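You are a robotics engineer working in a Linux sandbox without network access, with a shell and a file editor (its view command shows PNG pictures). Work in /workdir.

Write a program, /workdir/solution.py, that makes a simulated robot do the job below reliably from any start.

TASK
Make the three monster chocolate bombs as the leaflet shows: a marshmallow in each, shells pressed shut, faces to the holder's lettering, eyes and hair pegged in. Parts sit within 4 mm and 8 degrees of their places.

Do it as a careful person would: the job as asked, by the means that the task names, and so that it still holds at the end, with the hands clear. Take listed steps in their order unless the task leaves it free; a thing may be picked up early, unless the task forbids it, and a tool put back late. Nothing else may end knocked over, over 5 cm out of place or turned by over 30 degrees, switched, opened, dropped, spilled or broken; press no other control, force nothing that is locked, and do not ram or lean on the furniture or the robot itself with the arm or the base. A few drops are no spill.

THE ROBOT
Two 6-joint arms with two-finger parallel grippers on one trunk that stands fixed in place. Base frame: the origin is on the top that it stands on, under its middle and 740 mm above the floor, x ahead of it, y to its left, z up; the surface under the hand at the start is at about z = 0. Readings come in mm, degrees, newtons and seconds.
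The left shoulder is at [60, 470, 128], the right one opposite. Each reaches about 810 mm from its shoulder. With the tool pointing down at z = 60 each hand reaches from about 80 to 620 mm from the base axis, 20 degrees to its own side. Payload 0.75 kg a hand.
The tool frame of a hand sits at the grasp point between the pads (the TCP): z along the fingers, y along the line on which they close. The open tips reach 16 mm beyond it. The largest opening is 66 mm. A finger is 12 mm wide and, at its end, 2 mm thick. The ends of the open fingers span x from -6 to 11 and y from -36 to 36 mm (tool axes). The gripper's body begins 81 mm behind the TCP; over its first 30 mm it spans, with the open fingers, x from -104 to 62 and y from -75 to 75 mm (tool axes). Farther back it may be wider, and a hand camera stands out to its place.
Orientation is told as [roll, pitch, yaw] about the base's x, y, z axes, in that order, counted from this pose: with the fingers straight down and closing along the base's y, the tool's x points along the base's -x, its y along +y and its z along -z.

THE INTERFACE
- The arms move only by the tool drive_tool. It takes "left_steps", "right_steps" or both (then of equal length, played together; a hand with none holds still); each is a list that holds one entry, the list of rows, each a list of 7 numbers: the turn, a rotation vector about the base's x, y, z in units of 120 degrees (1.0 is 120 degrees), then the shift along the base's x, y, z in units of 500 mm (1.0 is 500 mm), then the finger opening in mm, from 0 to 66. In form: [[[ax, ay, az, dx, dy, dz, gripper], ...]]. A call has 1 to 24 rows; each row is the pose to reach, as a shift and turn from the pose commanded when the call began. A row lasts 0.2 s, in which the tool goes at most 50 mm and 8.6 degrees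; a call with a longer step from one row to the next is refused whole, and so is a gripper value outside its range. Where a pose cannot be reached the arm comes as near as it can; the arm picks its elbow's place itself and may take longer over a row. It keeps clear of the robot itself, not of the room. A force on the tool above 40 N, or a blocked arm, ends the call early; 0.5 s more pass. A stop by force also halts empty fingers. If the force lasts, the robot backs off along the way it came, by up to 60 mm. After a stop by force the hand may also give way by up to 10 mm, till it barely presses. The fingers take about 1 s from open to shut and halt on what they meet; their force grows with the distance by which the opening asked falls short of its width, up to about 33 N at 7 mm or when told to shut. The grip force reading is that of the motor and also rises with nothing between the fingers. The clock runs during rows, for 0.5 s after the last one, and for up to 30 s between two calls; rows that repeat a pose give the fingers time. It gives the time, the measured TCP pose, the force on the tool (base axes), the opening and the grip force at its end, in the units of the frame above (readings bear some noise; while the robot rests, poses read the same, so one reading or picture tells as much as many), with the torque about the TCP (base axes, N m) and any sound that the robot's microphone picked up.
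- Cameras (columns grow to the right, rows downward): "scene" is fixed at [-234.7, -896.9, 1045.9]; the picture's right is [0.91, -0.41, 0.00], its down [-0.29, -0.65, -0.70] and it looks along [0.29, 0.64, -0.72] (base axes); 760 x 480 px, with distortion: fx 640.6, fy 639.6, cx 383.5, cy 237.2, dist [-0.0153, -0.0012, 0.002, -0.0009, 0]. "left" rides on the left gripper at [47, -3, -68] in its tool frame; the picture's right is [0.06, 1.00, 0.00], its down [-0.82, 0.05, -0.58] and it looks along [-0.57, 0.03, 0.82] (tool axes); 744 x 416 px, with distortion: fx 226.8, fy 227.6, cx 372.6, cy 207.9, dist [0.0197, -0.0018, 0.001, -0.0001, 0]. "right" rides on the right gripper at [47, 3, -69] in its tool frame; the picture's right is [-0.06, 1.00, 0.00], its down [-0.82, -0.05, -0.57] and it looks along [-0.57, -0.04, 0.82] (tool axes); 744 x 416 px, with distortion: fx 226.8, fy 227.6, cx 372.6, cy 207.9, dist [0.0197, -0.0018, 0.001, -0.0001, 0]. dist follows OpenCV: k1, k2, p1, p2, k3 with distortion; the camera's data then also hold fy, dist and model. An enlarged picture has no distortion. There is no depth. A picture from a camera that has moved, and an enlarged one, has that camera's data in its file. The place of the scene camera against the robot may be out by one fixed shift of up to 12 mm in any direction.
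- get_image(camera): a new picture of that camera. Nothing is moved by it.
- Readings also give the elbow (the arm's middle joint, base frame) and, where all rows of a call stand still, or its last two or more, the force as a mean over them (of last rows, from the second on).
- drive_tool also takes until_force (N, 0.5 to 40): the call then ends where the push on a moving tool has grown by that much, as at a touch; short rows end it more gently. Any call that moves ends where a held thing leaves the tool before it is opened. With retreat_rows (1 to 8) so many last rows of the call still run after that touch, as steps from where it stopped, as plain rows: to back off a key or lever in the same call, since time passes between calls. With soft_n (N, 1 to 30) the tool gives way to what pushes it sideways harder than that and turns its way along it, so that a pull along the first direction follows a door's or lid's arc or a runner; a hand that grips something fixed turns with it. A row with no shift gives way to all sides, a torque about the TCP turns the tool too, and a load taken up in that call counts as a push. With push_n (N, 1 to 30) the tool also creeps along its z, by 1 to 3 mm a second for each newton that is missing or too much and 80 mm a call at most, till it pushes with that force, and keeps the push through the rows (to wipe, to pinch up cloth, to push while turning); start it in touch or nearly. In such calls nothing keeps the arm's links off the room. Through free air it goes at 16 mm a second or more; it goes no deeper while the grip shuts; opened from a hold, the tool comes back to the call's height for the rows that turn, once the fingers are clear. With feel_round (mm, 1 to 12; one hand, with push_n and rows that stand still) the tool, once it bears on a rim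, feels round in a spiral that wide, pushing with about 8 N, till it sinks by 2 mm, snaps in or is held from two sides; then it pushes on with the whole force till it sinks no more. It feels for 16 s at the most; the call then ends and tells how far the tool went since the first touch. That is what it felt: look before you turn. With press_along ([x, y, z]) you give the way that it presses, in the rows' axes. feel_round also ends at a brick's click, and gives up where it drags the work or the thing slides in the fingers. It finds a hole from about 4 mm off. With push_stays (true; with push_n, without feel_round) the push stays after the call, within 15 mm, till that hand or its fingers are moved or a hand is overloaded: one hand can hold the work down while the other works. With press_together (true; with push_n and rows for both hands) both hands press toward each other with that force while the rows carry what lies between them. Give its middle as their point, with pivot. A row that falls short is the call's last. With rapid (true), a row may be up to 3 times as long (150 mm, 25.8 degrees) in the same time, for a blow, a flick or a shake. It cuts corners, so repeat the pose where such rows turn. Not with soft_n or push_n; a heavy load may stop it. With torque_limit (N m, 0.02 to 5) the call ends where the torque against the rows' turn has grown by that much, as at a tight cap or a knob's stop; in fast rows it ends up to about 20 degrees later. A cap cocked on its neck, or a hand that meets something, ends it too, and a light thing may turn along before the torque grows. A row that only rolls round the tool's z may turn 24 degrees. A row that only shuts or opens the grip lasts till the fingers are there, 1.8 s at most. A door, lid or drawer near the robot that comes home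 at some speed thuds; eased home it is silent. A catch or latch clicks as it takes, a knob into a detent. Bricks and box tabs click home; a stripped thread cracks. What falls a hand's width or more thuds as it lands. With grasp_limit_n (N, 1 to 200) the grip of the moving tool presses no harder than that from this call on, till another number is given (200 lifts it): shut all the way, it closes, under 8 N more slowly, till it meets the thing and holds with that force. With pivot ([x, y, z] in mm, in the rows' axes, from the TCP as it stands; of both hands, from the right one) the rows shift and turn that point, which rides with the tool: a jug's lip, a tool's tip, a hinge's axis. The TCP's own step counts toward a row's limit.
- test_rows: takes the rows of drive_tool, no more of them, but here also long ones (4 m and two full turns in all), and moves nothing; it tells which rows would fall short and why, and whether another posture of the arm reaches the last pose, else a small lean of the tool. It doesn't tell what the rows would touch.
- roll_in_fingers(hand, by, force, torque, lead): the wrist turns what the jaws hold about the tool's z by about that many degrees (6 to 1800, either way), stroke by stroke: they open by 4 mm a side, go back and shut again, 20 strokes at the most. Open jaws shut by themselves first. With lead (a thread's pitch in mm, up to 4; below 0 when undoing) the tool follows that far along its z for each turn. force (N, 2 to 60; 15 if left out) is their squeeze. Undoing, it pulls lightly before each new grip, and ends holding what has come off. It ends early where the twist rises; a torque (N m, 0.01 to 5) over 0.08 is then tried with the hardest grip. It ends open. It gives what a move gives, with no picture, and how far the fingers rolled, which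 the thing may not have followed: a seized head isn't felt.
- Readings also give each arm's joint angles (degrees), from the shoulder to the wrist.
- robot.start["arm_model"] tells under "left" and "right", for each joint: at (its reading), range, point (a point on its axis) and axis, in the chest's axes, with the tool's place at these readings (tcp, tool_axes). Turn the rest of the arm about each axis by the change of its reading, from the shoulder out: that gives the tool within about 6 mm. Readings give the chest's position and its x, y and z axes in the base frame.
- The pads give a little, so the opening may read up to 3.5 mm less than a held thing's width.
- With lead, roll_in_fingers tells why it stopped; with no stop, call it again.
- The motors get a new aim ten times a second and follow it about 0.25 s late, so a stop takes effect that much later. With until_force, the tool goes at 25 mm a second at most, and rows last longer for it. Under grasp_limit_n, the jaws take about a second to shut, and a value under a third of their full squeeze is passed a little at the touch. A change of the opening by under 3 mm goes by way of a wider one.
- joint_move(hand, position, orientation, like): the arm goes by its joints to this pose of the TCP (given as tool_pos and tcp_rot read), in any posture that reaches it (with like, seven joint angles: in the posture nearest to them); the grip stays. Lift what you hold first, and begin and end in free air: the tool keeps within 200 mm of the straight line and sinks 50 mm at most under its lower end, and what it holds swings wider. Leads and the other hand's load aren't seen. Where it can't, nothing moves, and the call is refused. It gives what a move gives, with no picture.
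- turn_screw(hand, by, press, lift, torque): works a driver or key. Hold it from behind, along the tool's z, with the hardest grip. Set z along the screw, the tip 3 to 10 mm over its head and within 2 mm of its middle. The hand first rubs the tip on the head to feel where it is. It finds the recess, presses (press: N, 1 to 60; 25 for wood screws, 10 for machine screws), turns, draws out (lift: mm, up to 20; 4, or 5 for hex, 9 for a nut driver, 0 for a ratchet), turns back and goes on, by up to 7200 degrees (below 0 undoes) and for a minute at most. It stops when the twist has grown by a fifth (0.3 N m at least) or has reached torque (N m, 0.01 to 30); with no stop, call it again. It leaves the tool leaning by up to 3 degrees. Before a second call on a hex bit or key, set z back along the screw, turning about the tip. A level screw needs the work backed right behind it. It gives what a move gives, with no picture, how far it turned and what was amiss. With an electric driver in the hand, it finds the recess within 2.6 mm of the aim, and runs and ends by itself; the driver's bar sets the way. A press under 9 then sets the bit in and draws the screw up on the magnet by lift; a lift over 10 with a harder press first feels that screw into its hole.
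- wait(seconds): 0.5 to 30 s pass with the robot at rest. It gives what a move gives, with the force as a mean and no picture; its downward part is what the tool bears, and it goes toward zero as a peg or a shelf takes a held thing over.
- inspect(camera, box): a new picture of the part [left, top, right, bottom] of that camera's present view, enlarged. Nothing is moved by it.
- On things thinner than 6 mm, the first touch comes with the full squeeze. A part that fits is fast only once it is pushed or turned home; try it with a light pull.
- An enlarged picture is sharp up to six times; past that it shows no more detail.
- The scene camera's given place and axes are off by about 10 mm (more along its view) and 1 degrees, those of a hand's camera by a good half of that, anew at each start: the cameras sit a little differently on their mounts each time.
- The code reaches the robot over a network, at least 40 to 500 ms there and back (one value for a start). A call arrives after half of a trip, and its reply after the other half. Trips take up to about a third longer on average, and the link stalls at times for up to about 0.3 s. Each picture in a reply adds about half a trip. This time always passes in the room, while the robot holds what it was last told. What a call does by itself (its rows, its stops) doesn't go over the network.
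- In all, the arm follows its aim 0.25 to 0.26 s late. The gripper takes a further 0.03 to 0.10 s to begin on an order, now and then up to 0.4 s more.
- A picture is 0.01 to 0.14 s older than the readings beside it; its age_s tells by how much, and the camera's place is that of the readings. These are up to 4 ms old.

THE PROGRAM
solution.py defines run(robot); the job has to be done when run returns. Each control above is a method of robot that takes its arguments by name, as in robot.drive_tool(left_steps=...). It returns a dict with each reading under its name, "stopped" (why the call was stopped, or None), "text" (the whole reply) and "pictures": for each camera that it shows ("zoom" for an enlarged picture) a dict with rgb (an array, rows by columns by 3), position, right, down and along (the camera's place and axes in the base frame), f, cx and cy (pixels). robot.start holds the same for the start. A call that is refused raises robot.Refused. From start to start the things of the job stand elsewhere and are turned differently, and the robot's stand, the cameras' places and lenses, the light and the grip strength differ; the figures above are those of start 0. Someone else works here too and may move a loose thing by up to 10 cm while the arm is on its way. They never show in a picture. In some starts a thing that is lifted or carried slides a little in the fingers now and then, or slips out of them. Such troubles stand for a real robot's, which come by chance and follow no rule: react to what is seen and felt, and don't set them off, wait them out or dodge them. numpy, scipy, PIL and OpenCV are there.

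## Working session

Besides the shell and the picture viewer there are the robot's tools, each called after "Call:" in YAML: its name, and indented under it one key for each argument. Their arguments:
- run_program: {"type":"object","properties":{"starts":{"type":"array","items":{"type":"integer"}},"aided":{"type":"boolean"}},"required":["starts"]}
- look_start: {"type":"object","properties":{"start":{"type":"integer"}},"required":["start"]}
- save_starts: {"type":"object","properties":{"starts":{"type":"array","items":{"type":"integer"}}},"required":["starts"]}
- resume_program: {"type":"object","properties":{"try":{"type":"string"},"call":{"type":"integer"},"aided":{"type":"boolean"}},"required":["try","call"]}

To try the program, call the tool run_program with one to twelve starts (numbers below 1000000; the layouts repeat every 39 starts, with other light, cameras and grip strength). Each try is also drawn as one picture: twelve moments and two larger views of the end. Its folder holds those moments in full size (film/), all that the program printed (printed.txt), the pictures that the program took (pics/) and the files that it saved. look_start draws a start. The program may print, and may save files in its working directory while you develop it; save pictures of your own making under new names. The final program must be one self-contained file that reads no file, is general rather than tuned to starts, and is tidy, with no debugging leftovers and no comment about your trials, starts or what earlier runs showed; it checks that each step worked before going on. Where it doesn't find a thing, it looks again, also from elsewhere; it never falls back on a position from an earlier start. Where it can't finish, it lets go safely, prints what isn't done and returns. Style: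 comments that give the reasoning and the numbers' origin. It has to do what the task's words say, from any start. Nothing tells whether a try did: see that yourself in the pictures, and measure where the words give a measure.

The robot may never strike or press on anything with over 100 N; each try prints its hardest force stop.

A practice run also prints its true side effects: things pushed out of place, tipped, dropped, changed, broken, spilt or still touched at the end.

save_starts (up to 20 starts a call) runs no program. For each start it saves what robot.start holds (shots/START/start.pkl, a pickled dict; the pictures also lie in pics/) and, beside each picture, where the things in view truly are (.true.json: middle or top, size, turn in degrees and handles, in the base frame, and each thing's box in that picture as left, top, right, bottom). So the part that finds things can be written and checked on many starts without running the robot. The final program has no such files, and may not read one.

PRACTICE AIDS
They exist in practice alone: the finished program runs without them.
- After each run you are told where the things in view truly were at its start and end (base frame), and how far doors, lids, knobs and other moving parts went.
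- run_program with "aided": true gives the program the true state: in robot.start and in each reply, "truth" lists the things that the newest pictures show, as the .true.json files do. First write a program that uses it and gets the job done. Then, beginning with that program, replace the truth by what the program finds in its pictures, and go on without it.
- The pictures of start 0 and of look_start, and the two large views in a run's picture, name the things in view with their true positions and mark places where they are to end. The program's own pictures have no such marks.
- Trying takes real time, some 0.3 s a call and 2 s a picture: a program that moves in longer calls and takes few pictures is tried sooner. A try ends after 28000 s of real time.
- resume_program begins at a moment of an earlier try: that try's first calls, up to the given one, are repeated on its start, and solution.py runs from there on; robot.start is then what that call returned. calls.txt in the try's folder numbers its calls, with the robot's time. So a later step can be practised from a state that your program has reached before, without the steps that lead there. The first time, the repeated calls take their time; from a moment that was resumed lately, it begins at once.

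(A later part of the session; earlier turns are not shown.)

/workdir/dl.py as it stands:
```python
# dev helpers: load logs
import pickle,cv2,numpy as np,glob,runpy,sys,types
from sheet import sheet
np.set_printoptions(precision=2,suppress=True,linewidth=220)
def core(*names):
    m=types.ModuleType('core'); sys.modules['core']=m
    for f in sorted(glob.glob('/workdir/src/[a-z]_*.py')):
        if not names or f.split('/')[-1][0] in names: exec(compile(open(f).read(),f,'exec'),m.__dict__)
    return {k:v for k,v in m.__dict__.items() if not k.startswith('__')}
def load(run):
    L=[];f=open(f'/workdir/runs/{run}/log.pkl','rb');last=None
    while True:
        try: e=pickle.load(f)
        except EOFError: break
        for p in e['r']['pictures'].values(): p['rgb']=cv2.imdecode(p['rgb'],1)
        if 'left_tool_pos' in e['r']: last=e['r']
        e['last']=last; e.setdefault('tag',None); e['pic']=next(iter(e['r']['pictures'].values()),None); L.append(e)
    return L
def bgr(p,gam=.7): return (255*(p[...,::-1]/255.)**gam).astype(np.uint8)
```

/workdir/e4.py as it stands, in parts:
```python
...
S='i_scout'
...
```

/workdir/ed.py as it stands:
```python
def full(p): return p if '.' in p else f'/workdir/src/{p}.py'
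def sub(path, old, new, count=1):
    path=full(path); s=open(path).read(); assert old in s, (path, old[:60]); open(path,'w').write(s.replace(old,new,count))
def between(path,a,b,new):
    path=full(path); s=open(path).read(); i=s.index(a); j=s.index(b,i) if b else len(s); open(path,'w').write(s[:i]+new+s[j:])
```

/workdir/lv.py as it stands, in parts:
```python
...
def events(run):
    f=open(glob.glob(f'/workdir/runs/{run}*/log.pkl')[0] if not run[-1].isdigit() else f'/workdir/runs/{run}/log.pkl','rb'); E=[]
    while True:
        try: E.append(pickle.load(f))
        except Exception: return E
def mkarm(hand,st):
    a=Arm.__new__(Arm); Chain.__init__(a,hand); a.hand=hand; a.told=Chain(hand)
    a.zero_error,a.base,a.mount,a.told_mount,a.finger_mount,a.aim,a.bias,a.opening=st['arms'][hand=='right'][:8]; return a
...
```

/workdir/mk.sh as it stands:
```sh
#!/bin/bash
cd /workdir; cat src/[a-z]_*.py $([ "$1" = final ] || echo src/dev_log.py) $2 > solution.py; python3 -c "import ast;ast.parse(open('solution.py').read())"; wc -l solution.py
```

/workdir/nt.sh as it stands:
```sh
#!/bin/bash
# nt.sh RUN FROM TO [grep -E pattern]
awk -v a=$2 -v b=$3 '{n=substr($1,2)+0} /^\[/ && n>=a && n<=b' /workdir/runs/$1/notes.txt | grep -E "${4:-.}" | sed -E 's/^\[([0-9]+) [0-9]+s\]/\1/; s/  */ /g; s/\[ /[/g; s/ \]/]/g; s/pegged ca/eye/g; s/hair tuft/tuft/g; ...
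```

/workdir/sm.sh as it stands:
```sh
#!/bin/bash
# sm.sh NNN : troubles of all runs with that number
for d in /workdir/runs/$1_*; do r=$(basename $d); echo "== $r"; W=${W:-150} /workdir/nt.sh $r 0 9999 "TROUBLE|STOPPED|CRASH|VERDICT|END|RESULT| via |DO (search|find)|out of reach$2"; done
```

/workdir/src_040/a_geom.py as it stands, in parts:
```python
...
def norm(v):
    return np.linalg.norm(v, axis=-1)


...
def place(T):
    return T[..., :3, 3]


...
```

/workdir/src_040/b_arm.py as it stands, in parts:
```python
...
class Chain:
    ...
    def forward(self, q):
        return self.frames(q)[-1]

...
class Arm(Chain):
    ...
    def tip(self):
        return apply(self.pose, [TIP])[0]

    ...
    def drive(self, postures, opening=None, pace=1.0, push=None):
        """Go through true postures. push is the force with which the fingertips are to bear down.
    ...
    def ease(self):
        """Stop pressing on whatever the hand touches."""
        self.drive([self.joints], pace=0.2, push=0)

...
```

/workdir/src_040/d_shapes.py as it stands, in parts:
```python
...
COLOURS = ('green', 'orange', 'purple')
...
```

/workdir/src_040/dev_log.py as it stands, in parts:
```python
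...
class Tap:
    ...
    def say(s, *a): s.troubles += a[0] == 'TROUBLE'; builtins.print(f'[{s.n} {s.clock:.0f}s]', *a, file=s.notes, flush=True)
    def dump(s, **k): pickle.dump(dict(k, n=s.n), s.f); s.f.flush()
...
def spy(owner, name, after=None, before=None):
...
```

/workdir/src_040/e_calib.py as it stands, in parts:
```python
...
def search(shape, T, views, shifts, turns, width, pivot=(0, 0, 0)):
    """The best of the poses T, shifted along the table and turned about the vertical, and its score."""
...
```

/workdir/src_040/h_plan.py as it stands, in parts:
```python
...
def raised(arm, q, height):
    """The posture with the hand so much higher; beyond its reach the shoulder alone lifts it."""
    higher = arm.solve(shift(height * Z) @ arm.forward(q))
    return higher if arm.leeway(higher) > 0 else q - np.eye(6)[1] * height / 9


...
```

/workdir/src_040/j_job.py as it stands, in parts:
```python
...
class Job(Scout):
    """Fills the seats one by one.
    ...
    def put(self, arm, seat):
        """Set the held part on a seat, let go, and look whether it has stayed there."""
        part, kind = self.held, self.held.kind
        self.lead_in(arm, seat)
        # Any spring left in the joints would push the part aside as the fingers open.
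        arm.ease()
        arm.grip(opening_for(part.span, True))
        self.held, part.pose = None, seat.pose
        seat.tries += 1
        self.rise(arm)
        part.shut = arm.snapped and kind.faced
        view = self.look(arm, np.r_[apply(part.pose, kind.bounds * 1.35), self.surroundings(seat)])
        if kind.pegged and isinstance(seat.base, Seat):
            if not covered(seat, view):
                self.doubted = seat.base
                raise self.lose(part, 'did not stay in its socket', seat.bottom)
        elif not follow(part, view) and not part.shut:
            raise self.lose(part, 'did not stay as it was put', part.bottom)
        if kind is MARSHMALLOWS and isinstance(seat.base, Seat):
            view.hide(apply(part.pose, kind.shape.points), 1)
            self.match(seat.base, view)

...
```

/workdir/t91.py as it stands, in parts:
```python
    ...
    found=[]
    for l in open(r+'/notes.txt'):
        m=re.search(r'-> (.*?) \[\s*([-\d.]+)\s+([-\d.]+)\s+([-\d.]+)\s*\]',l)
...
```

```bash
cd /workdir && cat > t95.py <<'E'
from lv import *
import re
rows=[]
for d in sorted(glob.glob('runs/03[2-9]*')+glob.glob('runs/04*')):
    E=events(d[5:]); notes=open(d+'/notes.txt').read().split('\n'); seen={0:[],1:[],2:[]}
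    for e in E:
        if e['what']=='view' and e.get('truth') and e['state']['seats']:
            T=e['truth']; S=e['state']['seats']
            for k in range(3):
                b=[t for t in T if COLOURS[k]+' bottom' in t['name'] and abs(t['centre'][2]-38)<4]
                if not b or S[3+k] is None: continue
                m=[t for t in T if 'marsh' in t['name'] and abs(t['centre'][2]-45)<4 and norm(np.subtract(t['centre'],b[0]['centre'])[:2])<15]
                if m: seen[k].append((e['n'],np.subtract(m[0]['centre'],b[0]['centre'])[:2],S[6+k] is not None,np.array(b[0]['centre'][:2]),e))
    for k in range(3):
        plans=[int(l[1:].split()[0]) for l in notes if f'PLAN {COLOURS[k]} face' in l]
        if not plans: continue
        n0=plans[-1]; L=[l for l in notes if l.startswith('[') and n0<=int(l[1:].split()[0])<n0+24 and (' bear ' in l or ' descend ' in l)]
        nb=[int(l[1:].split()[0]) for l in L if ' bear ' in l]
        if not nb: continue
        a=[s for s in seen[k] if s[0]<nb[0]]; b=[s for s in seen[k] if s[0]>nb[0]]
        if not a or len(b)<3: continue
        before=np.mean([s[1] for s in a[-1:]],0); after=np.mean([s[1] for s in b],0)
        tool=mkarm(a[-1][4]['hand'],a[-1][4]['state']).forward(a[-1][4]['read'])
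        mv=after-before
        rows.append((round(float(norm(mv)),1),round(float(norm(after)),1),d[5:],k,'tool xy',(mv@tool[:2,:2]).round(1),'bowl',(b[0][3]-a[-1][3])@tool[:2,:2].round(1),re.sub(r'\s+',' ',' | '.join(l.split(']',1)[1] for l in L[1:3]))))
print(len(rows),np.sort([r[1] for r in rows])[-15:],np.median([r[1] for r in rows]))
rows.sort(key=lambda r:-r[0])
for r in rows[:22]+rows[-10:]: print(*r)
pickle.dump(rows,open('mmrows.pkl','wb'))
E
python3 t95.py | cut -c1-250
```

```text
Traceback (most recent call last):
  File "/workdir/t95.py", line 5, in <module>
    E=events(d[5:]); notes=open(d+'/notes.txt').read().split('\n'); seen={0:[],1:[],2:[]}
  File "/workdir/lv.py", line 6, in events
    f=open(glob.glob(f'/workdir/runs/{run}*/log.pkl')[0] if not run[-1].isdigit() else f'/workdir/runs/{run}/log.pkl','rb'); E=[]
FileNotFoundError: [Errno 2] No such file or directory: '/workdir/runs/037_start91/log.pkl'
```

```bash
cd /workdir && sed -i "s#runs/03\[2-9\]\*#runs/03[23489]*#" t95.py && python3 t95.py | cut -c1-230
```

```text
157 [2.2 2.3 2.3 2.4 2.5 2.5 2.6 2.6 2.7 2.7 2.8 3.  3.1 3.1 3.3] 1.1
3.0 3.0 032_start27 2 tool xy [-0.6 -2.9] bowl [1.2 0.8]  descend 3 miss [-0.4 0.5 1.9] rot 0.6 F [ 1. -4. 1.] | bear 6.0 miss [-1.3 -0.7 -3.1] gap 52.3 0>2.3/2 0>3.2/2 3>2.9/8 0>0.1/5 
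2.8 2.4 040_start122 0 tool xy [-1.4 -2.4] bowl [-0.1  1. ]  descend 6 miss [-0.2 0.1 2.2] rot 0.5 F [-1. 2. 2.] | bear 6.0 miss [-1.4 0.2 -3.2] gap 53.5 0>2.5/7 0>-0.1/6 
2.6 1.6 039_start106 1 tool xy [-0.4 -2.6] bowl [0.2 1. ]  descend 3 miss [-0. -0.4 0.1] rot 0.4 F [ 0. -2. 2.] | bear 6.0 miss [-0.1 -1.8 -2.3] gap 52.8 0>1.4/2 0>2.7/5 3>2.7/7 0>-0.4/3 
2.6 1.7 040_start113 2 tool xy [-2.5 -0.3] bowl [ 0.9 -0.3]  descend 3 miss [ 0.5 -0.1 2.8] rot 1.1 F [ 2. -3. 3.] | bear 6.0 miss [-0.5 -0.3 -2.5] gap 53.3 0>2.6/4 3>2.8/4 6>2.3/7 0>0.2/3 
2.5 2.6 038_start104 1 tool xy [-0.8 -2.4] bowl [0.4 2. ]  descend 6 miss [-0.3 0. 3. ] rot 0.1 F [-2. 1. 1.] | bear 6.0 miss [-0.4 0.6 -2.4] gap 52.3 0>3.6/5 3>2.3/9 0>0.1/3 
2.5 2.5 040_start121 2 tool xy [-1.2 -2.2] bowl [2.2 0.6]  descend 4 miss [ 0.1 0.6 -1. ] rot 0.4 F [ 0. -1. 2.] | bear 6.0 miss [-0.5 1. -5.2] gap 52.9 0>1.2/8 0>0.0/7 
2.1 2.1 032_start34 1 tool xy [-1.2 -1.7] bowl [-0.5  1.3]  descend 4 miss [0.2 0.1 0.5] rot 0.1 F [ 1. -2. 2.] | bear 6.0 miss [-0.9 0.3 -2.3] gap 53.4 0>0.3/2 0>2.5/4 3>2.2/8 0>0.1/5 
2.1 1.3 033_start76 0 tool xy [-1.6 -1.3] bowl [ 0.2 -2. ]  descend 6 miss [-0. 0.1 3. ] rot 0.8 F [-2. 2. 0.] | bear 6.0 miss [ 0.8 -0.3 -2.1] gap 52.7 0>2.2/5 0>2.2/4 3>1.9/6 0>0.1/6 
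2.1 2.6 039_start102 0 tool xy [0.1 2.1] bowl [0. 0.]  descend 5 miss [-0. 0.2 2. ] rot 0.2 F [ 2. -4. 0.] | bear 6.0 miss [ 1.5 -0.4 -2.5] gap 53.7 0>3.4/1 3>2.4/4 3>2.7/5 6>2.5/11 0>0.0/1 
2.0 2.0 034_start81 0 tool xy [-1.1  1.7] bowl [0. 0.]  descend 4 miss [-0.4 0. -0.9] rot 0.6 F [ 3. -4. 0.] | bear 6.0 miss [-0.6 1.1 -4.2] gap 52.2 0>1.0/3 0>3.2/7 0>0.1/4 
2.0 1.1 038_start93 1 tool xy [0.4 2. ] bowl [ 0. -2.]  descend 7 miss [0.1 0.7 1.4] rot 0.4 F [ 3. -6. 0.] | bear 6.0 miss [-0. -0.3 -3. ] gap 53.9 0>1.4/4 0>3.0/5 3>3.0/3 6>2.8/8 0>0.2/2 
2.0 3.1 040_start115 0 tool xy [-0.6  1.9] bowl [0. 0.]  descend 3 miss [-0.1 0.5 0. ] rot 0.3 F [1. 1. 2.] | bear 6.0 miss [ 0.8 -0.8 -2.7] gap 53.6 0>0.6/2 0>3.1/6 3>2.9/8 0>-0.3/4 
2.0 3.1 040_start119 2 tool xy [0.1 2. ] bowl [-0.2 -1. ]  descend 3 miss [-0.6 0.1 -0.6] rot 0.4 F [1. 0. 2.] | bear 6.0 miss [ 0.9 2.2 -4. ] gap 54.0 0>0.7/3 0>3.9/4 3>3.7/7 0>0.1/2 
1.8 2.1 033_start63 0 tool xy [-0.5  1.7] bowl [ 0.6 -2. ]  descend 7 miss [-0.9 -0.1 1.8] rot 0.2 F [-0. 0. 1.] | bear 6.0 miss [ 0.3 0.7 -2.5] gap 53.7 0>2.2/2 0>3.0/3 3>2.4/8 0>0.1/3 
1.8 1.5 038_start100 0 tool xy [0.3 1.8] bowl [0. 0.]  descend 3 miss [ 0. 0.2 -0.8] rot 0.4 F [ 2. -2. 0.] | bear 6.0 miss [-0.8 -0.6 -2.2] gap 53.2 0>1.5/2 0>1.7/2 0>2.6/3 3>2.3/5 6>2.0/10 0>0.2/5 
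1.7 2.7 032_start37 0 tool xy [0.2 1.7] bowl [1.9 1.2]  descend 3 miss [ 0.4 0.4 -0. ] rot 0.6 F [0. 0. 1.] | bear 6.0 miss [ 0.2 -1.1 -3. ] gap 53.0 0>1.2/2 0>2.9/6 0>-0.1/2 
1.7 0.7 033_start73 1 tool xy [ 0.7 -1.5] bowl [0.5 1.3]  descend 7 miss [-0.5 0.9 3.4] rot 0.2 F [-0. 1. 2.] | bear 6.0 miss [ 1.1 -1.1 2. ] gap 53.7 0>-0.1/3 0>-0.3/3 3>-1.6/5 SNAP
1.7 1.6 034_start88 1 tool xy [-0.5  1.6] bowl [ 0.8 -1.1]  descend 5 miss [-0.4 0.5 1.8] rot 0.3 F [ 1. -1. 1.] | bear 6.0 miss [ 0.5 1.2 -2.9] gap 52.5 0>2.3/2 0>2.8/4 3>2.7/7 0>0.2/3 
1.7 0.8 034_start90 0 tool xy [ 0.4 -1.6] bowl [0. 0.]  descend 3 miss [-0. -0.6 0.8] rot 0.4 F [ 3. -4. 1.] | bear 6.0 miss [ 0.2 0.6 -3.8] gap 53.7 0>2.6/1 3>3.1/4 6>3.7/7 0>0.1/2 
1.7 2.3 034_start90 1 tool xy [ 0.6 -1.6] bowl [0. 0.]  descend 4 miss [ 0.3 -0.3 0.6] rot 1.0 F [ 4. -8. 0.] | bear 6.0 miss [ 0.7 -0.8 -2.3] gap 53.0 0>1.9/-0 0>2.4/3 0>2.6/4 3>2.5/6 0>-0.2/-0 
1.7 1.2 039_start110 1 tool xy [0.1 1.7] bowl [ 0. -1.]  descend 5 miss [ 0.6 -0.2 -1.3] rot 0.7 F [-1. 2. -0.] | bear 6.0 miss [-0.5 -0.2 -5. ] gap 53.7 0>1.4/1 0>3.8/4 3>3.7/12 0>-0.2/1 
1.7 2.5 039_start110 2 tool xy [-0.6  1.6] bowl [-0.3 -0.9]  descend 3 miss [-0.4 -0.3 0.8] rot 1.1 F [ 1. -2. 1.] | bear 6.0 miss [-0.6 1.6 -4.2] gap 52.7 0>2.3/1 0>3.5/6 0>0.2/3 
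0.1 1.0 038_start103 1 tool xy [-0. -0.] bowl [0.6 0.8]  descend 5 miss [ 0.3 -0.9 -1.1] rot 1.0 F [ 1. -2. -1.] | bear 6.0 miss [-0.4 -0.6 -5.3] gap 52.3 0>3.8/1 3>1.8/1 3>2.3/5 3>3.8/6 6>3.7/8 0>1.6/-2 
0.1 0.1 038_start109 0 tool xy [-0.  -0.1] bowl [0. 0.]  descend 3 miss [ 0.1 -0.6 0.5] rot 0.9 F [-1. 2. 1.] | bear 6.0 miss [-1. -0.2 -3.9] gap 54.1 0>1.6/2 0>3.5/6 3>3.8/9 0>0.1/6 
0.1 1.0 038_start94 1 tool xy [-0.  -0.1] bowl [ 0.9 -0.4]  descend 7 miss [ 0.1 -0.3 1.8] rot 0.4 F [ 3. -5. 0.] | bear 6.0 miss [ 0.3 -1.2 -2.8] gap 53.8 0>3.3/1 3>2.4/4 3>2.5/5 6>2.5/6 0>0.3/2 
0.0 0.0 032_start28 0 tool xy [0. 0.] bowl [0. 0.]  descend 8 miss [ 0.3 -0.7 1. ] rot 0.4 F [-3. 2. -2.] | bear 6.0 miss [-0.1 -0. -2.2] gap 54.0 0>2.3/1 0>3.4/2 3>2.1/7 0>0.1/4 
0.0 1.0 033_start62 0 tool xy [ 0. -0.] bowl [0.2 1. ]  descend 3 miss [ 0.2 -0.4 0. ] rot 0.7 F [0. 0. 2.] | bear 6.0 miss [-1.2 0.8 -2.2] gap 53.3 0>0.3/2 0>2.4/4 3>2.3/6 6>2.1/11 0>0.1/4 
0.0 0.0 033_start66 0 tool xy [0. 0.] bowl [0. 0.]  descend 4 miss [ 0.6 -0. -0.6] rot 0.3 F [0. 0. 0.] | bear 6.0 miss [ 0.5 0.6 -4.1] gap 53.1 0>1.2/2 0>3.2/5 3>3.9/10 0>0.2/5 
0.0 1.0 033_start74 1 tool xy [0. 0.] bowl [-0.8  0.5]  descend 8 miss [-0.4 2.2 2.7] rot 0.9 F [0. 0. 0.] | bear 6.0 miss [0.1 0.1 2.2] gap 53.9 0>-1.3/3 0>-0.2/2 3>-0.3/3 6>-0.7/6 SNAP
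0.0 1.4 034_start88 2 tool xy [0. 0.] bowl [ 1. -1.]  descend 3 miss [-0.3 0.2 0.8] rot 0.6 F [ 2. -0. 2.] | bear 6.0 miss [-0.4 0.5 -3.9] gap 52.5 0>1.6/9 0>0.1/7 
0.0 1.0 038_start104 0 tool xy [0. 0.] bowl [ 0.3 -0.9]  descend 3 miss [ 0.5 -0.1 1.2] rot 0.4 F [0. 0. 1.] | bear 6.0 miss [-0.5 0.9 -1.8] gap 52.6 0>1.3/3 0>2.9/6 3>1.8/9 0>0.0/3 
0.0 1.0 040_start116 1 tool xy [0. 0.] bowl [-0.5  0.9]  descend 3 miss [0.1 0.1 2.8] rot 0.2 F [ 1. -2. 1.] | bear 6.0 miss [ 0.3 0.2 -3.1] gap 53.7 0>2.8/7 0>0.1/5 
```

```bash
cd /workdir && cat exp/jolt.py; ls -la exp; grep -l "jolt\|JOLT" runs/*/notes.txt | head
```

```text
def experiment(rb):
    state = dict(on=None)
    def after(r, b, arm, *a, **k):
        if state['on'] is not None:
            t = rb.robot.inspect(camera=arm.hand, box=[248, 60, 496, 200]).get('truth') or []
            p = state['on']; t = [x for x in t if 'centre' in x and 'holder' not in x['name'] and norm(np.subtract(x['centre'], p)[:2]) < 12]
            rb.say('  J', f'{arm.gap:.1f}', arm.force.round(0), *[f"{x['name'][:9]}{np.round(x['centre'])}t{x.get('tilt')}" for x in sorted(t, key=lambda x: x['centre'][2])])
    spy(Arm, 'send', after)
    def start(job, arm, seat):
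        state['on'] = place(seat.pose) if seat.kind.faced and isinstance(seat.base, Seat) else None
    spy(Job, 'put', lambda *a: state.update(on=None), start)
    def stop(job, goal):
        assert not goal.kind.pegged, 'enough'
    spy(Job, 'advance', None, stop)
total 40
drwxr-xr-x  2 agent agent 4096 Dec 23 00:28 .
drwxr-xr-x 19 agent agent 4096 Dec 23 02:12 ..
-rw-r--r--  1 agent agent 1200 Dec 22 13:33 e2.py
-rw-r--r--  1 agent agent 1126 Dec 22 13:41 e3.py
-rw-r--r--  1 agent agent 1680 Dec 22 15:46 e4.py
-rw-r--r--  1 agent agent 1422 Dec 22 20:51 e5.py
-rw-r--r--  1 agent agent  959 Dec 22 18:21 flip.py
-rw-r--r--  1 agent agent  856 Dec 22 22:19 jolt.py
-rw-r--r--  1 agent agent 1953 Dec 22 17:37 shake.py
-rw-r--r--  1 agent agent  417 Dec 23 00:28 stop.py
```

```bash
cd /workdir && ./mk.sh dev exp/jolt.py && du -sh runs
```

```text
2367 solution.py
7.9G	runs
```

Call:
run_program:
  starts: [123,124,125,126,127,128]
  aided: true

```text
start 123: the program ran to its end; ended at 698 s after 397 calls; force stops 0; side effects: none; picture: runs/041_start123/film.png
truly, at the start (base frame, mm): case holder middle [290.0, 8.0, 26.0], turned -90.0 degrees; green bottom shell middle [194.0, 110.0, 24.0], turned -102.0 degrees; large marshmallow middle [375.0, -15.0, 22.0], turned 77.0 degrees; pegged candy eye middle [324.0, -338.0, 21.0], turned 131.0 degrees; pegged candy eye middle [416.0, -208.0, 21.0], turned -69.0 degrees; hair tuft middle [156.0, -257.0, 24.0], turned -120.0 degrees; orange bottom shell middle [343.0, 310.0, 24.0], turned 45.0 degrees; large marshmallow middle [445.0, -288.0, 22.0], turned 38.0 degrees; pegged candy eye middle [321.0, -239.0, 26.0], turned 0.0 degrees; pegged candy eye middle [379.0, -269.0, 21.0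], turned 169.0 degrees; hair tuft middle [143.0, -69.0, 24.0], turned 123.0 degrees; purple bottom shell middle [148.0, 205.0, 24.0], turned 45.0 degrees; large marshmallow middle [196.0, -350.0, 22.0], turned -126.0 degrees; pegged candy eye middle [328.0, -151.0, 21.0], turned 59.0 degrees; pegged candy eye middle [108.0, -33.0, 9.0], turned -21.0 degrees; hair tuft middle [113.0, -228.0, 12.0], turned -170.0 degrees
truly, at the end (base frame, mm): case holder middle [290.0, 8.0, 26.0], turned -90.0 degrees; green bottom shell middle [289.0, 94.0, 38.0], turned -109.0 degrees; large marshmallow middle [288.0, 93.0, 45.0], turned 81.0 degrees; pegged candy eye middle [324.0, -338.0, 21.0], turned 131.0 degrees; pegged candy eye middle [416.0, -208.0, 21.0], turned -69.0 degrees; hair tuft middle [156.0, -257.0, 24.0], turned -120.0 degrees; orange bottom shell middle [290.0, 6.0, 38.0], turned 43.0 degrees; pegged candy eye middle [321.0, -239.0, 26.0], turned 0.0 degrees; pegged candy eye middle [379.0, -269.0, 21.0], turned 169.0 degrees; hair tuft middle [143.0, -69.0, 24.0], turned 123.0 degrees; purple bottom shell middle [289.0, -78.0, 38.0], turned 45.0 degrees; large marshmallow middle [291.0, -76.0, 45.0], turned -127.0 degrees; pegged candy eye middle [328.0, -151.0, 21.0], turned 59.0 degrees; pegged candy eye middle [108.0, -33.0, 9.0], turned -21.0 degrees; hair tuft middle [113.0, -228.0, 12.0], turned -170.0 degrees; green face shell middle [289.0, 94.0, 60.0], turned -88.0 degrees
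CRASH op
    assert not goal.kind.pegged, 'enough'
           ^^^^^^^^^^^^^^^^^^^^
AssertionError: enough

VERDICT off (234.9, 'tuft') tilt 0 yaws [-23, 78, 78] unseen 0 troubles 1

start 124: the program ran to its end; ended at 609 s after 358 calls; force stops 0; side effects: none; picture: runs/041_start124/film.png
truly, at the start (base frame, mm): case holder middle [220.0, 100.0, 26.0], turned 5.0 degrees; green bottom shell middle [493.0, 321.0, 12.0], turned 125.0 degrees; large marshmallow middle [434.0, -89.0, 22.0], turned -126.0 degrees; pegged candy eye middle [263.0, -348.0, 21.0], turned -99.0 degrees; pegged candy eye middle [374.0, -315.0, 21.0], turned -75.0 degrees; hair tuft middle [297.0, -312.0, 24.0], turned 76.0 degrees; orange bottom shell middle [243.0, 305.0, 24.0], turned -175.0 degrees; large marshmallow middle [426.0, -250.0, 22.0], turned -54.0 degrees; pegged candy eye middle [208.0, -94.0, 21.0], turned -62.0 degrees; pegged candy eye middle [203.0, -350.0, 21.0], turned -102.0 degrees; hair tuft middle [197.0, -165.0, 24.0], turned 109.0 degrees; purple bottom shell middle [262.0, -109.0, 24.0], turned 9.0 degrees; large marshmallow middle [405.0, 17.0, 22.0], turned -24.0 degrees; pegged candy eye middle [480.0, -261.0, 9.0], turned 78.0 degrees; pegged candy eye middle [152.0, -10.0, 21.0], turned -87.0 degrees; hair tuft middle [388.0, -20.0, 24.0], turned 9.0 degrees
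truly, at the end (base frame, mm): case holder middle [220.0, 100.0, 26.0], turned 5.0 degrees; green bottom shell middle [135.0, 94.0, 38.0], turned 126.0 degrees; pegged candy eye middle [263.0, -348.0, 21.0], turned -99.0 degrees; pegged candy eye middle [374.0, -315.0, 21.0], turned -75.0 degrees; hair tuft middle [297.0, -312.0, 24.0], turned 76.0 degrees; orange bottom shell middle [220.0, 102.0, 38.0], turned -173.0 degrees; pegged candy eye middle [208.0, -94.0, 21.0], turned -62.0 degrees; pegged candy eye middle [203.0, -350.0, 21.0], turned -102.0 degrees; hair tuft middle [197.0, -165.0, 24.0], turned 109.0 degrees; purple bottom shell middle [303.0, 108.0, 38.0], turned 29.0 degrees; large marshmallow middle [304.0, 109.0, 45.0], turned -27.0 degrees; pegged candy eye middle [152.0, -10.0, 21.0], turned -87.0 degrees; hair tuft middle [388.0, -20.0, 24.0], turned 9.0 degrees; green face shell middle [135.0, 94.0, 60.0], turned 6.0 degrees; orange face shell middle [220.0, 102.0, 60.0], turned 2.0 degrees; purple face shell middle [303.0, 108.0, 60.0], turned 4.0 degrees
CRASH op
    assert not goal.kind.pegged, 'enough'
           ^^^^^^^^^^^^^^^^^^^^
AssertionError: enough

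VERDICT off (283.7, 'tuft') tilt 0 yaws [-84, -49, -49] unseen 0 troubles 0

start 125: the program ran to its end; ended at 669 s after 404 calls; force stops 0; side effects: none; picture: runs/041_start125/film.png
truly, at the start (base frame, mm): case holder middle [243.0, -33.0, 26.0], turned 0.0 degrees; green bottom shell middle [186.0, 70.0, 24.0], turned -5.0 degrees; large marshmallow middle [482.0, -238.0, 11.0], turned -89.0 degrees; pegged candy eye middle [126.0, 46.0, 9.0], turned -111.0 degrees; pegged candy eye middle [228.0, -136.0, 21.0], turned -173.0 degrees; hair tuft middle [121.0, -113.0, 12.0], turned 156.0 degrees; orange bottom shell middle [141.0, 164.0, 24.0], turned 169.0 degrees; large marshmallow middle [321.0, -408.0, 11.0], turned -179.0 degrees; pegged candy eye middle [372.0, -351.0, 21.0], turned 140.0 degrees; pegged candy eye middle [363.0, 72.0, 21.0], turned 42.0 degrees; hair tuft middle [299.0, 67.0, 24.0], turned 10.0 degrees; purple bottom shell middle [463.0, 344.0, 24.0], turned 169.0 degrees; large marshmallow middle [415.0, -77.0, 22.0], turned 177.0 degrees; pegged candy eye middle [409.0, -140.0, 21.0], turned -165.0 degrees; pegged candy eye middle [358.0, -312.0, 21.0], turned 136.0 degrees; hair tuft middle [278.0, -164.0, 24.0], turned 135.0 degrees
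truly, at the end (base frame, mm): case holder middle [243.0, -33.0, 26.0], turned 0.0 degrees; green bottom shell middle [159.0, -34.0, 38.0], turned -7.0 degrees; large marshmallow middle [328.0, -34.0, 45.0], turned -143.0 degrees; pegged candy eye middle [126.0, 46.0, 9.0], turned -111.0 degrees; pegged candy eye middle [228.0, -136.0, 21.0], turned -173.0 degrees; hair tuft middle [121.0, -113.0, 12.0], turned 156.0 degrees; orange bottom shell middle [244.0, -34.0, 38.0], turned 167.0 degrees; pegged candy eye middle [372.0, -351.0, 21.0], turned 140.0 degrees; hair tuft middle [299.0, 67.0, 24.0], turned 10.0 degrees; purple bottom shell middle [328.0, -35.0, 38.0], turned -96.0 degrees; large marshmallow middle [158.0, -33.0, 45.0], turned 165.0 degrees; pegged candy eye middle [409.0, -140.0, 21.0], turned -165.0 degrees; pegged candy eye middle [358.0, -312.0, 21.0], turned 136.0 degrees; hair tuft middle [278.0, -164.0, 24.0], turned 135.0 degrees; green face shell middle [159.0, -34.0, 60.0], turned 1.0 degrees; orange face shell middle [244.0, -34.0, 60.0], turned -3.0 degrees
CRASH op
    assert not goal.kind.pegged, 'enough'
           ^^^^^^^^^^^^^^^^^^^^
AssertionError: enough

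VERDICT off (145.5, 'eye') tilt 0 yaws [89, -10, 2] unseen 0 troubles 0

start 126: the program ran to its end; ended at 652 s after 358 calls; force stops 0; side effects: none; picture: runs/041_start126/film.png
truly, at the start (base frame, mm): case holder middle [272.0, 20.0, 26.0], turned 95.0 degrees; green bottom shell middle [249.0, 315.0, 24.0], turned -60.0 degrees; large marshmallow middle [360.0, -325.0, 22.0], turned -61.0 degrees; pegged candy eye middle [173.0, -131.0, 21.0], turned 64.0 degrees; pegged candy eye middle [169.0, -70.0, 21.0], turned -70.0 degrees; hair tuft middle [343.0, -150.0, 24.0], turned 5.0 degrees; orange bottom shell middle [387.0, 137.0, 24.0], turned -91.0 degrees; large marshmallow middle [437.0, -316.0, 22.0], turned 72.0 degrees; pegged candy eye middle [199.0, -371.0, 21.0], turned -89.0 degrees; pegged candy eye middle [113.0, 102.0, 9.0], turned 47.0 degrees; hair tuft middle [120.0, -5.0, 12.0], turned 8.0 degrees; purple bottom shell middle [106.0, 255.0, 12.0], turned -2.0 degrees; large marshmallow middle [448.0, -108.0, 22.0], turned -168.0 degrees; pegged candy eye middle [369.0, 45.0, 21.0], turned -159.0 degrees; pegged candy eye middle [176.0, -229.0, 21.0], turned 54.0 degrees; hair tuft middle [380.0, -90.0, 24.0], turned -97.0 degrees
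truly, at the end (base frame, mm): case holder middle [272.0, 20.0, 26.0], turned 95.0 degrees; green bottom shell middle [279.0, -65.0, 38.0], turned -19.0 degrees; pegged candy eye middle [173.0, -131.0, 21.0], turned 64.0 degrees; pegged candy eye middle [169.0, -70.0, 21.0], turned -70.0 degrees; hair tuft middle [343.0, -150.0, 24.0], turned 5.0 degrees; orange bottom shell middle [270.0, 20.0, 38.0], turned -92.0 degrees; pegged candy eye middle [199.0, -371.0, 21.0], turned -89.0 degrees; pegged candy eye middle [113.0, 102.0, 9.0], turned 47.0 degrees; hair tuft middle [120.0, -5.0, 12.0], turned 8.0 degrees; purple bottom shell middle [263.0, 104.0, 38.0], turned 11.0 degrees; large marshmallow middle [264.0, 105.0, 45.0], turned -142.0 degrees; pegged candy eye middle [369.0, 45.0, 21.0], turned -159.0 degrees; pegged candy eye middle [176.0, -229.0, 21.0], turned 54.0 degrees; hair tuft middle [380.0, -90.0, 24.0], turned -97.0 degrees; green face shell middle [279.0, -65.0, 60.0], turned 96.0 degrees; orange face shell middle [270.0, 20.0, 60.0], turned 95.0 degrees
CRASH op
    assert not goal.kind.pegged, 'enough'
           ^^^^^^^^^^^^^^^^^^^^
AssertionError: enough

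VERDICT off (183.9, 'tuft') tilt 0 yaws [75, 3, 3] unseen 0 troubles 0

start 127: the program ran to its end; ended at 647 s after 422 calls; force stops 0; side effects: none; picture: runs/041_start127/film.png
truly, at the start (base frame, mm): case holder middle [312.0, 59.0, 26.0], turned -19.0 degrees; green bottom shell middle [197.0, 353.0, 24.0], turned 22.0 degrees; large marshmallow middle [441.0, -166.0, 22.0], turned 70.0 degrees; pegged candy eye middle [195.0, -160.0, 21.0], turned -141.0 degrees; pegged candy eye middle [285.0, -148.0, 21.0], turned -81.0 degrees; hair tuft middle [423.0, -128.0, 24.0], turned -76.0 degrees; large marshmallow middle [301.0, -374.0, 22.0], turned 160.0 degrees; pegged candy eye middle [369.0, -89.0, 21.0], turned -60.0 degrees; hair tuft middle [371.0, -341.0, 24.0], turned 82.0 degrees; purple bottom shell middle [108.0, -71.0, 12.0], turned 98.0 degrees; large marshmallow middle [369.0, -215.0, 22.0], turned 77.0 degrees; pegged candy eye middle [261.0, -55.0, 21.0], turned -49.0 degrees; pegged candy eye middle [354.0, -165.0, 21.0], turned -156.0 degrees; hair tuft middle [318.0, -329.0, 24.0], turned -170.0 degrees; green face shell middle [461.0, 358.0, 29.0], turned 52.0 degrees; orange face shell middle [110.0, 301.0, 20.0], turned -137.0 degrees
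truly, at the end (base frame, mm): case holder middle [312.0, 59.0, 26.0], turned -19.0 degrees; green bottom shell middle [232.0, 87.0, 38.0], turned 23.0 degrees; pegged candy eye middle [195.0, -160.0, 21.0], turned -141.0 degrees; pegged candy eye middle [285.0, -148.0, 21.0], turned -81.0 degrees; hair tuft middle [423.0, -128.0, 24.0], turned -76.0 degrees; orange bottom shell middle [312.0, 60.0, 38.0], turned 2.0 degrees; large marshmallow middle [393.0, 28.0, 45.0], turned 114.0 degrees; pegged candy eye middle [369.0, -89.0, 21.0], turned -60.0 degrees; pegged candy eye middle [138.0, -323.0, 21.0], turned 116.0 degrees; hair tuft middle [371.0, -341.0, 24.0], turned 82.0 degrees; purple bottom shell middle [393.0, 29.0, 38.0], turned 93.0 degrees; pegged candy eye middle [261.0, -55.0, 21.0], turned -49.0 degrees; pegged candy eye middle [354.0, -165.0, 21.0], turned -156.0 degrees; hair tuft middle [318.0, -329.0, 24.0], turned -170.0 degrees; green face shell middle [232.0, 87.0, 60.0], turned -20.0 degrees; orange face shell middle [312.0, 60.0, 60.0], turned -15.0 degrees
CRASH op
    assert not goal.kind.pegged, 'enough'
           ^^^^^^^^^^^^^^^^^^^^
AssertionError: enough

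VERDICT off (299.7, 'tuft') tilt 0 yaws [-48, -48, -53] unseen 0 troubles 1

start 128: the program ran to its end; ended at 622 s after 410 calls; force stops 0; side effects: none; picture: runs/041_start128/film.png
truly, at the start (base frame, mm): case holder middle [356.0, 3.0, 26.0], turned 70.0 degrees; green bottom shell middle [107.0, 279.0, 12.0], turned -103.0 degrees; large marshmallow middle [211.0, -149.0, 22.0], turned 87.0 degrees; pegged candy eye middle [400.0, -367.0, 21.0], turned -124.0 degrees; pegged candy eye middle [290.0, -427.0, 7.0], turned 175.0 degrees; hair tuft middle [401.0, -296.0, 24.0], turned -93.0 degrees; orange bottom shell middle [193.0, -5.0, 24.0], turned 13.0 degrees; large marshmallow middle [153.0, -285.0, 22.0], turned -147.0 degrees; pegged candy eye middle [366.0, -270.0, 21.0], turned 63.0 degrees; pegged candy eye middle [126.0, -161.0, 9.0], turned -88.0 degrees; hair tuft middle [357.0, -340.0, 24.0], turned 115.0 degrees; purple bottom shell middle [268.0, 389.0, 24.0], turned 21.0 degrees; large marshmallow middle [404.0, -169.0, 22.0], turned -60.0 degrees; pegged candy eye middle [408.0, -250.0, 21.0], turned -167.0 degrees; pegged candy eye middle [178.0, -337.0, 21.0], turned 89.0 degrees; hair tuft middle [318.0, -341.0, 24.0], turned -138.0 degrees
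truly, at the end (base frame, mm): case holder middle [356.0, 3.0, 26.0], turned 70.0 degrees; green bottom shell middle [327.0, -78.0, 38.0], turned -47.0 degrees; large marshmallow middle [384.0, 83.0, 45.0], turned 74.0 degrees; pegged candy eye middle [400.0, -367.0, 21.0], turned -124.0 degrees; pegged candy eye middle [290.0, -427.0, 7.0], turned 175.0 degrees; hair tuft middle [401.0, -296.0, 24.0], turned -93.0 degrees; orange bottom shell middle [356.0, 3.0, 38.0], turned 11.0 degrees; pegged candy eye middle [366.0, -270.0, 21.0], turned 63.0 degrees; pegged candy eye middle [126.0, -161.0, 9.0], turned -88.0 degrees; hair tuft middle [357.0, -340.0, 24.0], turned 115.0 degrees; purple bottom shell middle [384.0, 83.0, 38.0], turned 17.0 degrees; pegged candy eye middle [408.0, -250.0, 21.0], turned -167.0 degrees; pegged candy eye middle [178.0, -337.0, 21.0], turned 89.0 degrees; hair tuft middle [318.0, -341.0, 24.0], turned -138.0 degrees; green face shell middle [327.0, -78.0, 60.0], turned 69.0 degrees; orange face shell middle [356.0, 3.0, 60.0], turned 72.0 degrees
CRASH op
    assert not goal.kind.pegged, 'enough'
           ^^^^^^^^^^^^^^^^^^^^
AssertionError: enough

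VERDICT off (388.6, 'tuft') tilt 0 yaws [51, 51, 51] unseen 0 troubles 1
```

```bash
cd /workdir && ./mk.sh && cat > t96.py <<'E'
import glob,re,numpy as np
for d in sorted(glob.glob('runs/041*')):
    L=open(d+'/notes.txt').read().split('\n'); seq=[]; groups=[]
    for l in L:
        if 'PLAN' in l and seq: groups.append(seq); seq=[]
        if '  J ' in l or (seq and (' bear ' in l or ' descend ' in l or 'snap' in l)): seq.append(l)
    if seq: groups.append(seq)
    for g in groups:
        out=[]; last=None; first=None
        for l in g:
            if '  J ' not in l:
                out.append('<'+l.split(']',1)[1].split()[0]+'>'); continue
            def get(name):
                m=re.search(name+r'[^\[]*\[\s*([-\d.]+)\s+([-\d.]+)\s+([-\d.]+)\s*\]t(\w+)',l); return m and (np.array([float(x) for x in m.groups()[:3]]),m[4])
            b=get(r'(?:green bot|orange bo|purple bo)'); m=get('large mar'); f=get(r'(?:green fac|orange fa|purple fa)')
            if not(b and m): continue
            if first is None: first=b[0].copy()
            gap=l.split('  J ')[1].split()[0]
            now=f"b{(b[0]-first).astype(int).tolist()}t{b[1]} m{(m[0]-b[0])[:2].astype(int).tolist()}".replace(', ',',')
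            if now!=last: out.append(f"g{gap} "+now+(f" f{(f[0]-b[0]).astype(int).tolist()}t{f[1]}".replace(', ',',') if f else ''))
            last=now
        print(d[-3:],' | '.join(out[:14]))
E
python3 t96.py | cut -c1-420; ./sm.sh 041 | grep TROUBLE
```

```text
2352 solution.py
123 g52.7 b[0,0,0]t0 m[-1,0] | g52.7 b[0,1,0]t0 m[-1,-1] | <descend> | g52.7 b[0,0,-1]t0 m[-1,0] | <bear> | g60.9 b[0,0,0]t0 m[-1,0] | <descend> | <TEXT> | <bear>
123 g53.9 b[0,0,0]t0 m[2,1] | <descend> | g53.9 b[0,-1,0]t2 m[2,1] | <bear> | g53.9 b[1,-1,0]t2 m[1,1] | g61.0 b[0,-1,0]t0 m[2,1] | <descend> | <TEXT> | <bear>
123 g52.5 b[0,0,0]t0 m[1,0] | <descend> | g52.5 b[0,0,0]t2 m[1,0] | g52.5 b[1,0,1]t5 m[0,0] | g52.4 b[1,0,1]t5 m[1,0] | g52.4 b[1,0,1]t5 m[0,0] | <bear> | g60.4 b[0,-2,0]t0 m[2,3] | <descend> | <TEXT> | <bear>
124 g52.2 b[0,0,0]t0 m[-1,0] | <descend> | g52.2 b[0,0,0]t1 m[-1,0] | g52.2 b[0,-1,-1]t1 m[-1,0] | g52.2 b[0,-1,0]t1 m[-1,0] | <bear> | g52.2 b[1,-1,0]t1 m[-2,0] | g60.2 b[-1,-1,0]t0 m[-1,0] | <descend> | <TEXT> | <bear>
124 g52.7 b[0,0,0]t0 m[0,-1] | <descend> | g52.7 b[0,0,0]t1 m[0,-1] | <bear> | g60.8 b[0,-1,0]t0 m[1,-1] | <descend> | <TEXT> | <bear>
124 g52.6 b[0,0,0]t0 m[1,1] | <descend> | g52.6 b[1,0,-1]t0 m[0,1] | <bear> | g52.6 b[1,0,-1]t0 m[0,0] | g60.7 b[1,0,0]t0 m[0,1] | <descend> | <TEXT> | <bear>
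125 g53.7 b[0,0,0]t0 m[0,0] | g53.7 b[1,-1,0]t0 m[-1,0] | <descend> | g53.7 b[1,-3,-1]t0 m[0,1] | <bear> | g60.5 b[1,-3,0]t0 m[-1,1] | <descend> | <TEXT> | <bear>
125 g53.5 b[0,0,0]t0 m[-2,1] | <descend> | g53.5 b[0,0,0]t1 m[-2,1] | g53.1 b[0,0,0]t1 m[-1,1] | <bear> | g53.1 b[0,-1,0]t1 m[-1,1] | g60.2 b[0,-1,0]t0 m[-2,2] | <descend> | <TEXT> | <bear>
125 g53.7 b[0,0,0]t0 m[0,1] | g53.7 b[1,-1,0]t0 m[0,1] | <descend> | g53.8 b[1,-1,-1]t0 m[0,1] | <bear> | g53.6 b[1,-1,0]t0 m[0,1] | g60.6 b[0,-1,0]t0 m[0,1] | <descend> | <TEXT> | <bear>
126 g52.6 b[0,0,0]t0 m[0,0] | <descend> | g52.6 b[0,-1,1]t5 m[-2,1] f[-1,0,25]t1 | g52.6 b[-1,-1,1]t5 m[-1,1] f[0,0,25]t1 | <bear> | g52.6 b[-1,0,1]t5 m[-1,0] f[0,-1,25]t1 | g60.8 b[1,-1,0]t0 m[-1,0] f[0,0,23]t0 | <descend> | <TEXT> | <bear>
126 g53.6 b[0,0,0]t0 m[-1,0] | <descend> | g53.6 b[0,1,0]t1 m[-1,-1] f[0,-1,26]t1 | g53.6 b[0,1,0]t2 m[-1,-1] f[0,-1,26]t1 | g53.6 b[0,1,0]t3 m[-1,0] f[0,-1,25]t1 | <bear> | g60.3 b[0,0,0]t0 m[-1,1] f[1,0,23]t0 | <descend> | <TEXT> | <bear>
126 g53.3 b[0,0,0]t0 m[1,0] | <descend> | g53.3 b[0,0,0]t2 m[1,0] | g53.3 b[1,-1,0]t2 m[1,1] | <bear> | g60.0 b[1,-1,0]t0 m[1,1] | <descend> | <TEXT> | <bear>
127 g52.3 b[0,0,0]t0 m[0,-1] | <descend> | g52.3 b[0,0,0]t1 m[0,-1] f[-1,-1,28]t1 | <bear> | g60.3 b[1,0,0]t0 m[1,-1] f[0,0,23]t0 | g60.3 b[1,0,0]t0 m[0,-1] f[0,0,23]t0 | <descend> | <TEXT> | <bear>
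127 g54.0 b[0,0,0]t0 m[-1,0] | g54.0 b[-1,0,0]t0 m[0,0] | g54.0 b[0,0,0]t3 m[0,1] | g54.0 b[0,0,0]t3 m[0,0] | <descend> | g54.0 b[-1,0,1]t8 m[0,1] | g54.3 b[-1,0,1]t5 m[0,1] | g54.3 b[-1,2,0]t0 m[0,0] | g54.3 b[-1,2,-1]t0 m[0,0] | <bear> | g59.9 b[-1,2,0]t0 m[0,0] | <descend> | <bear> | <descend>
127 g52.3 b[0,0,0]t0 m[0,-1] | g52.3 b[-1,0,0]t0 m[1,-1] | g52.3 b[0,-1,0]t0 m[0,-1] | <descend> | g52.3 b[0,-1,-1]t0 m[0,-1] | <bear> | g60.2 b[0,-1,0]t0 m[0,-1] | <descend> | <TEXT> | <bear>
128 g53.7 b[0,0,0]t0 m[-1,1] | <descend> | g53.7 b[0,0,0]t2 m[-1,1] | g53.7 b[0,0,0]t2 m[0,1] | g53.7 b[0,0,0]t3 m[0,1] | <bear> | g60.8 b[0,0,0]t0 m[0,2] | <descend> | <TEXT> | <bear>
128 g52.3 b[0,0,0]t0 m[0,0] | g52.1 b[1,1,-1]t0 m[0,0] | g52.1 b[0,0,0]t0 m[0,0] | g52.1 b[1,0,0]t0 m[0,1] | <descend> | g52.1 b[2,2,-1]t0 m[0,0] | g52.1 b[1,1,0]t0 m[0,1] | <bear> | g60.2 b[1,1,0]t0 m[0,0] | <TEXT> | <descend> | <bear>
128 g53.5 b[0,0,0]t0 m[1,0] | <descend> | g53.5 b[1,-1,0]t1 m[0,0] | g53.5 b[1,0,0]t1 m[0,0] | <bear> | g53.5 b[0,0,0]t1 m[1,0] | g60.5 b[0,0,0]t0 m[1,0] | <descend> | <TEXT> | <bear>
151 TROUBLE the gB is no longer where it was
237 TROUBLE the mm did not stay as it was put
211 TROUBLE the mm is no longer where it was
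```

```bash
cd /workdir && cat > e9.py <<'E'
from ed import *
sub('j_job', """        # Any spring left in the joints would push the part aside as the fingers open.
        arm.ease()
""", """        # Any spring left in the joints would push the part aside as the fingers open. A fingertip that
        # rests on a bottom shell's rim tilts it, and letting it rock back would jolt the marshmallow.
        arm.drive([raised(arm, arm.joints, 1.3 * (kind.faced and not arm.snapped))], pace=0.2, push=0)
""")
E
python3 e9.py; cat > exp/jolt2.py <<'E'

def experiment(rb):
    state = dict(on=None)
    def after(r, b, arm, *a, **k):
        if state['on'] is not None:
            t = rb.robot.inspect(camera=arm.hand, box=[248, 60, 496, 200]).get('truth') or []
            p = state['on']; t = [x for x in t if 'centre' in x and 'holder' not in x['name'] and norm(np.subtract(x['centre'], p)[:2]) < 12]
            rb.say('  J', f'{arm.gap:.1f}', arm.force.round(0), arm.tip.round(1), *[f"{x['name'][:9]}{np.round(x['centre'])}t{x.get('tilt')}" for x in sorted(t, key=lambda x: x['centre'][2])])
    spy(Arm, 'send', after)
    def start(r, b, job, arm, seat):
        state['on'] = place(seat.pose) if seat.kind.faced and isinstance(seat.base, Seat) else None
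        after(0, 0, arm)
    spy(Job, 'lead_in', start)
    spy(Job, 'put', lambda *a: state.update(on=None))
    Job.straighten = lambda *a: True
    due = Job.due; Job.due = lambda job, seat: not seat.kind.pegged and due(job, seat)
    Job.find_holder = lambda job: None
E
./mk.sh dev exp/jolt2.py; rm -rf runs/031* runs/032*/pics runs/033*/pics runs/034*/pics runs/038*/pics runs/039*/pics runs/04*/pics; du -sh runs
```

```text
2370 solution.py
4.6G	runs
```

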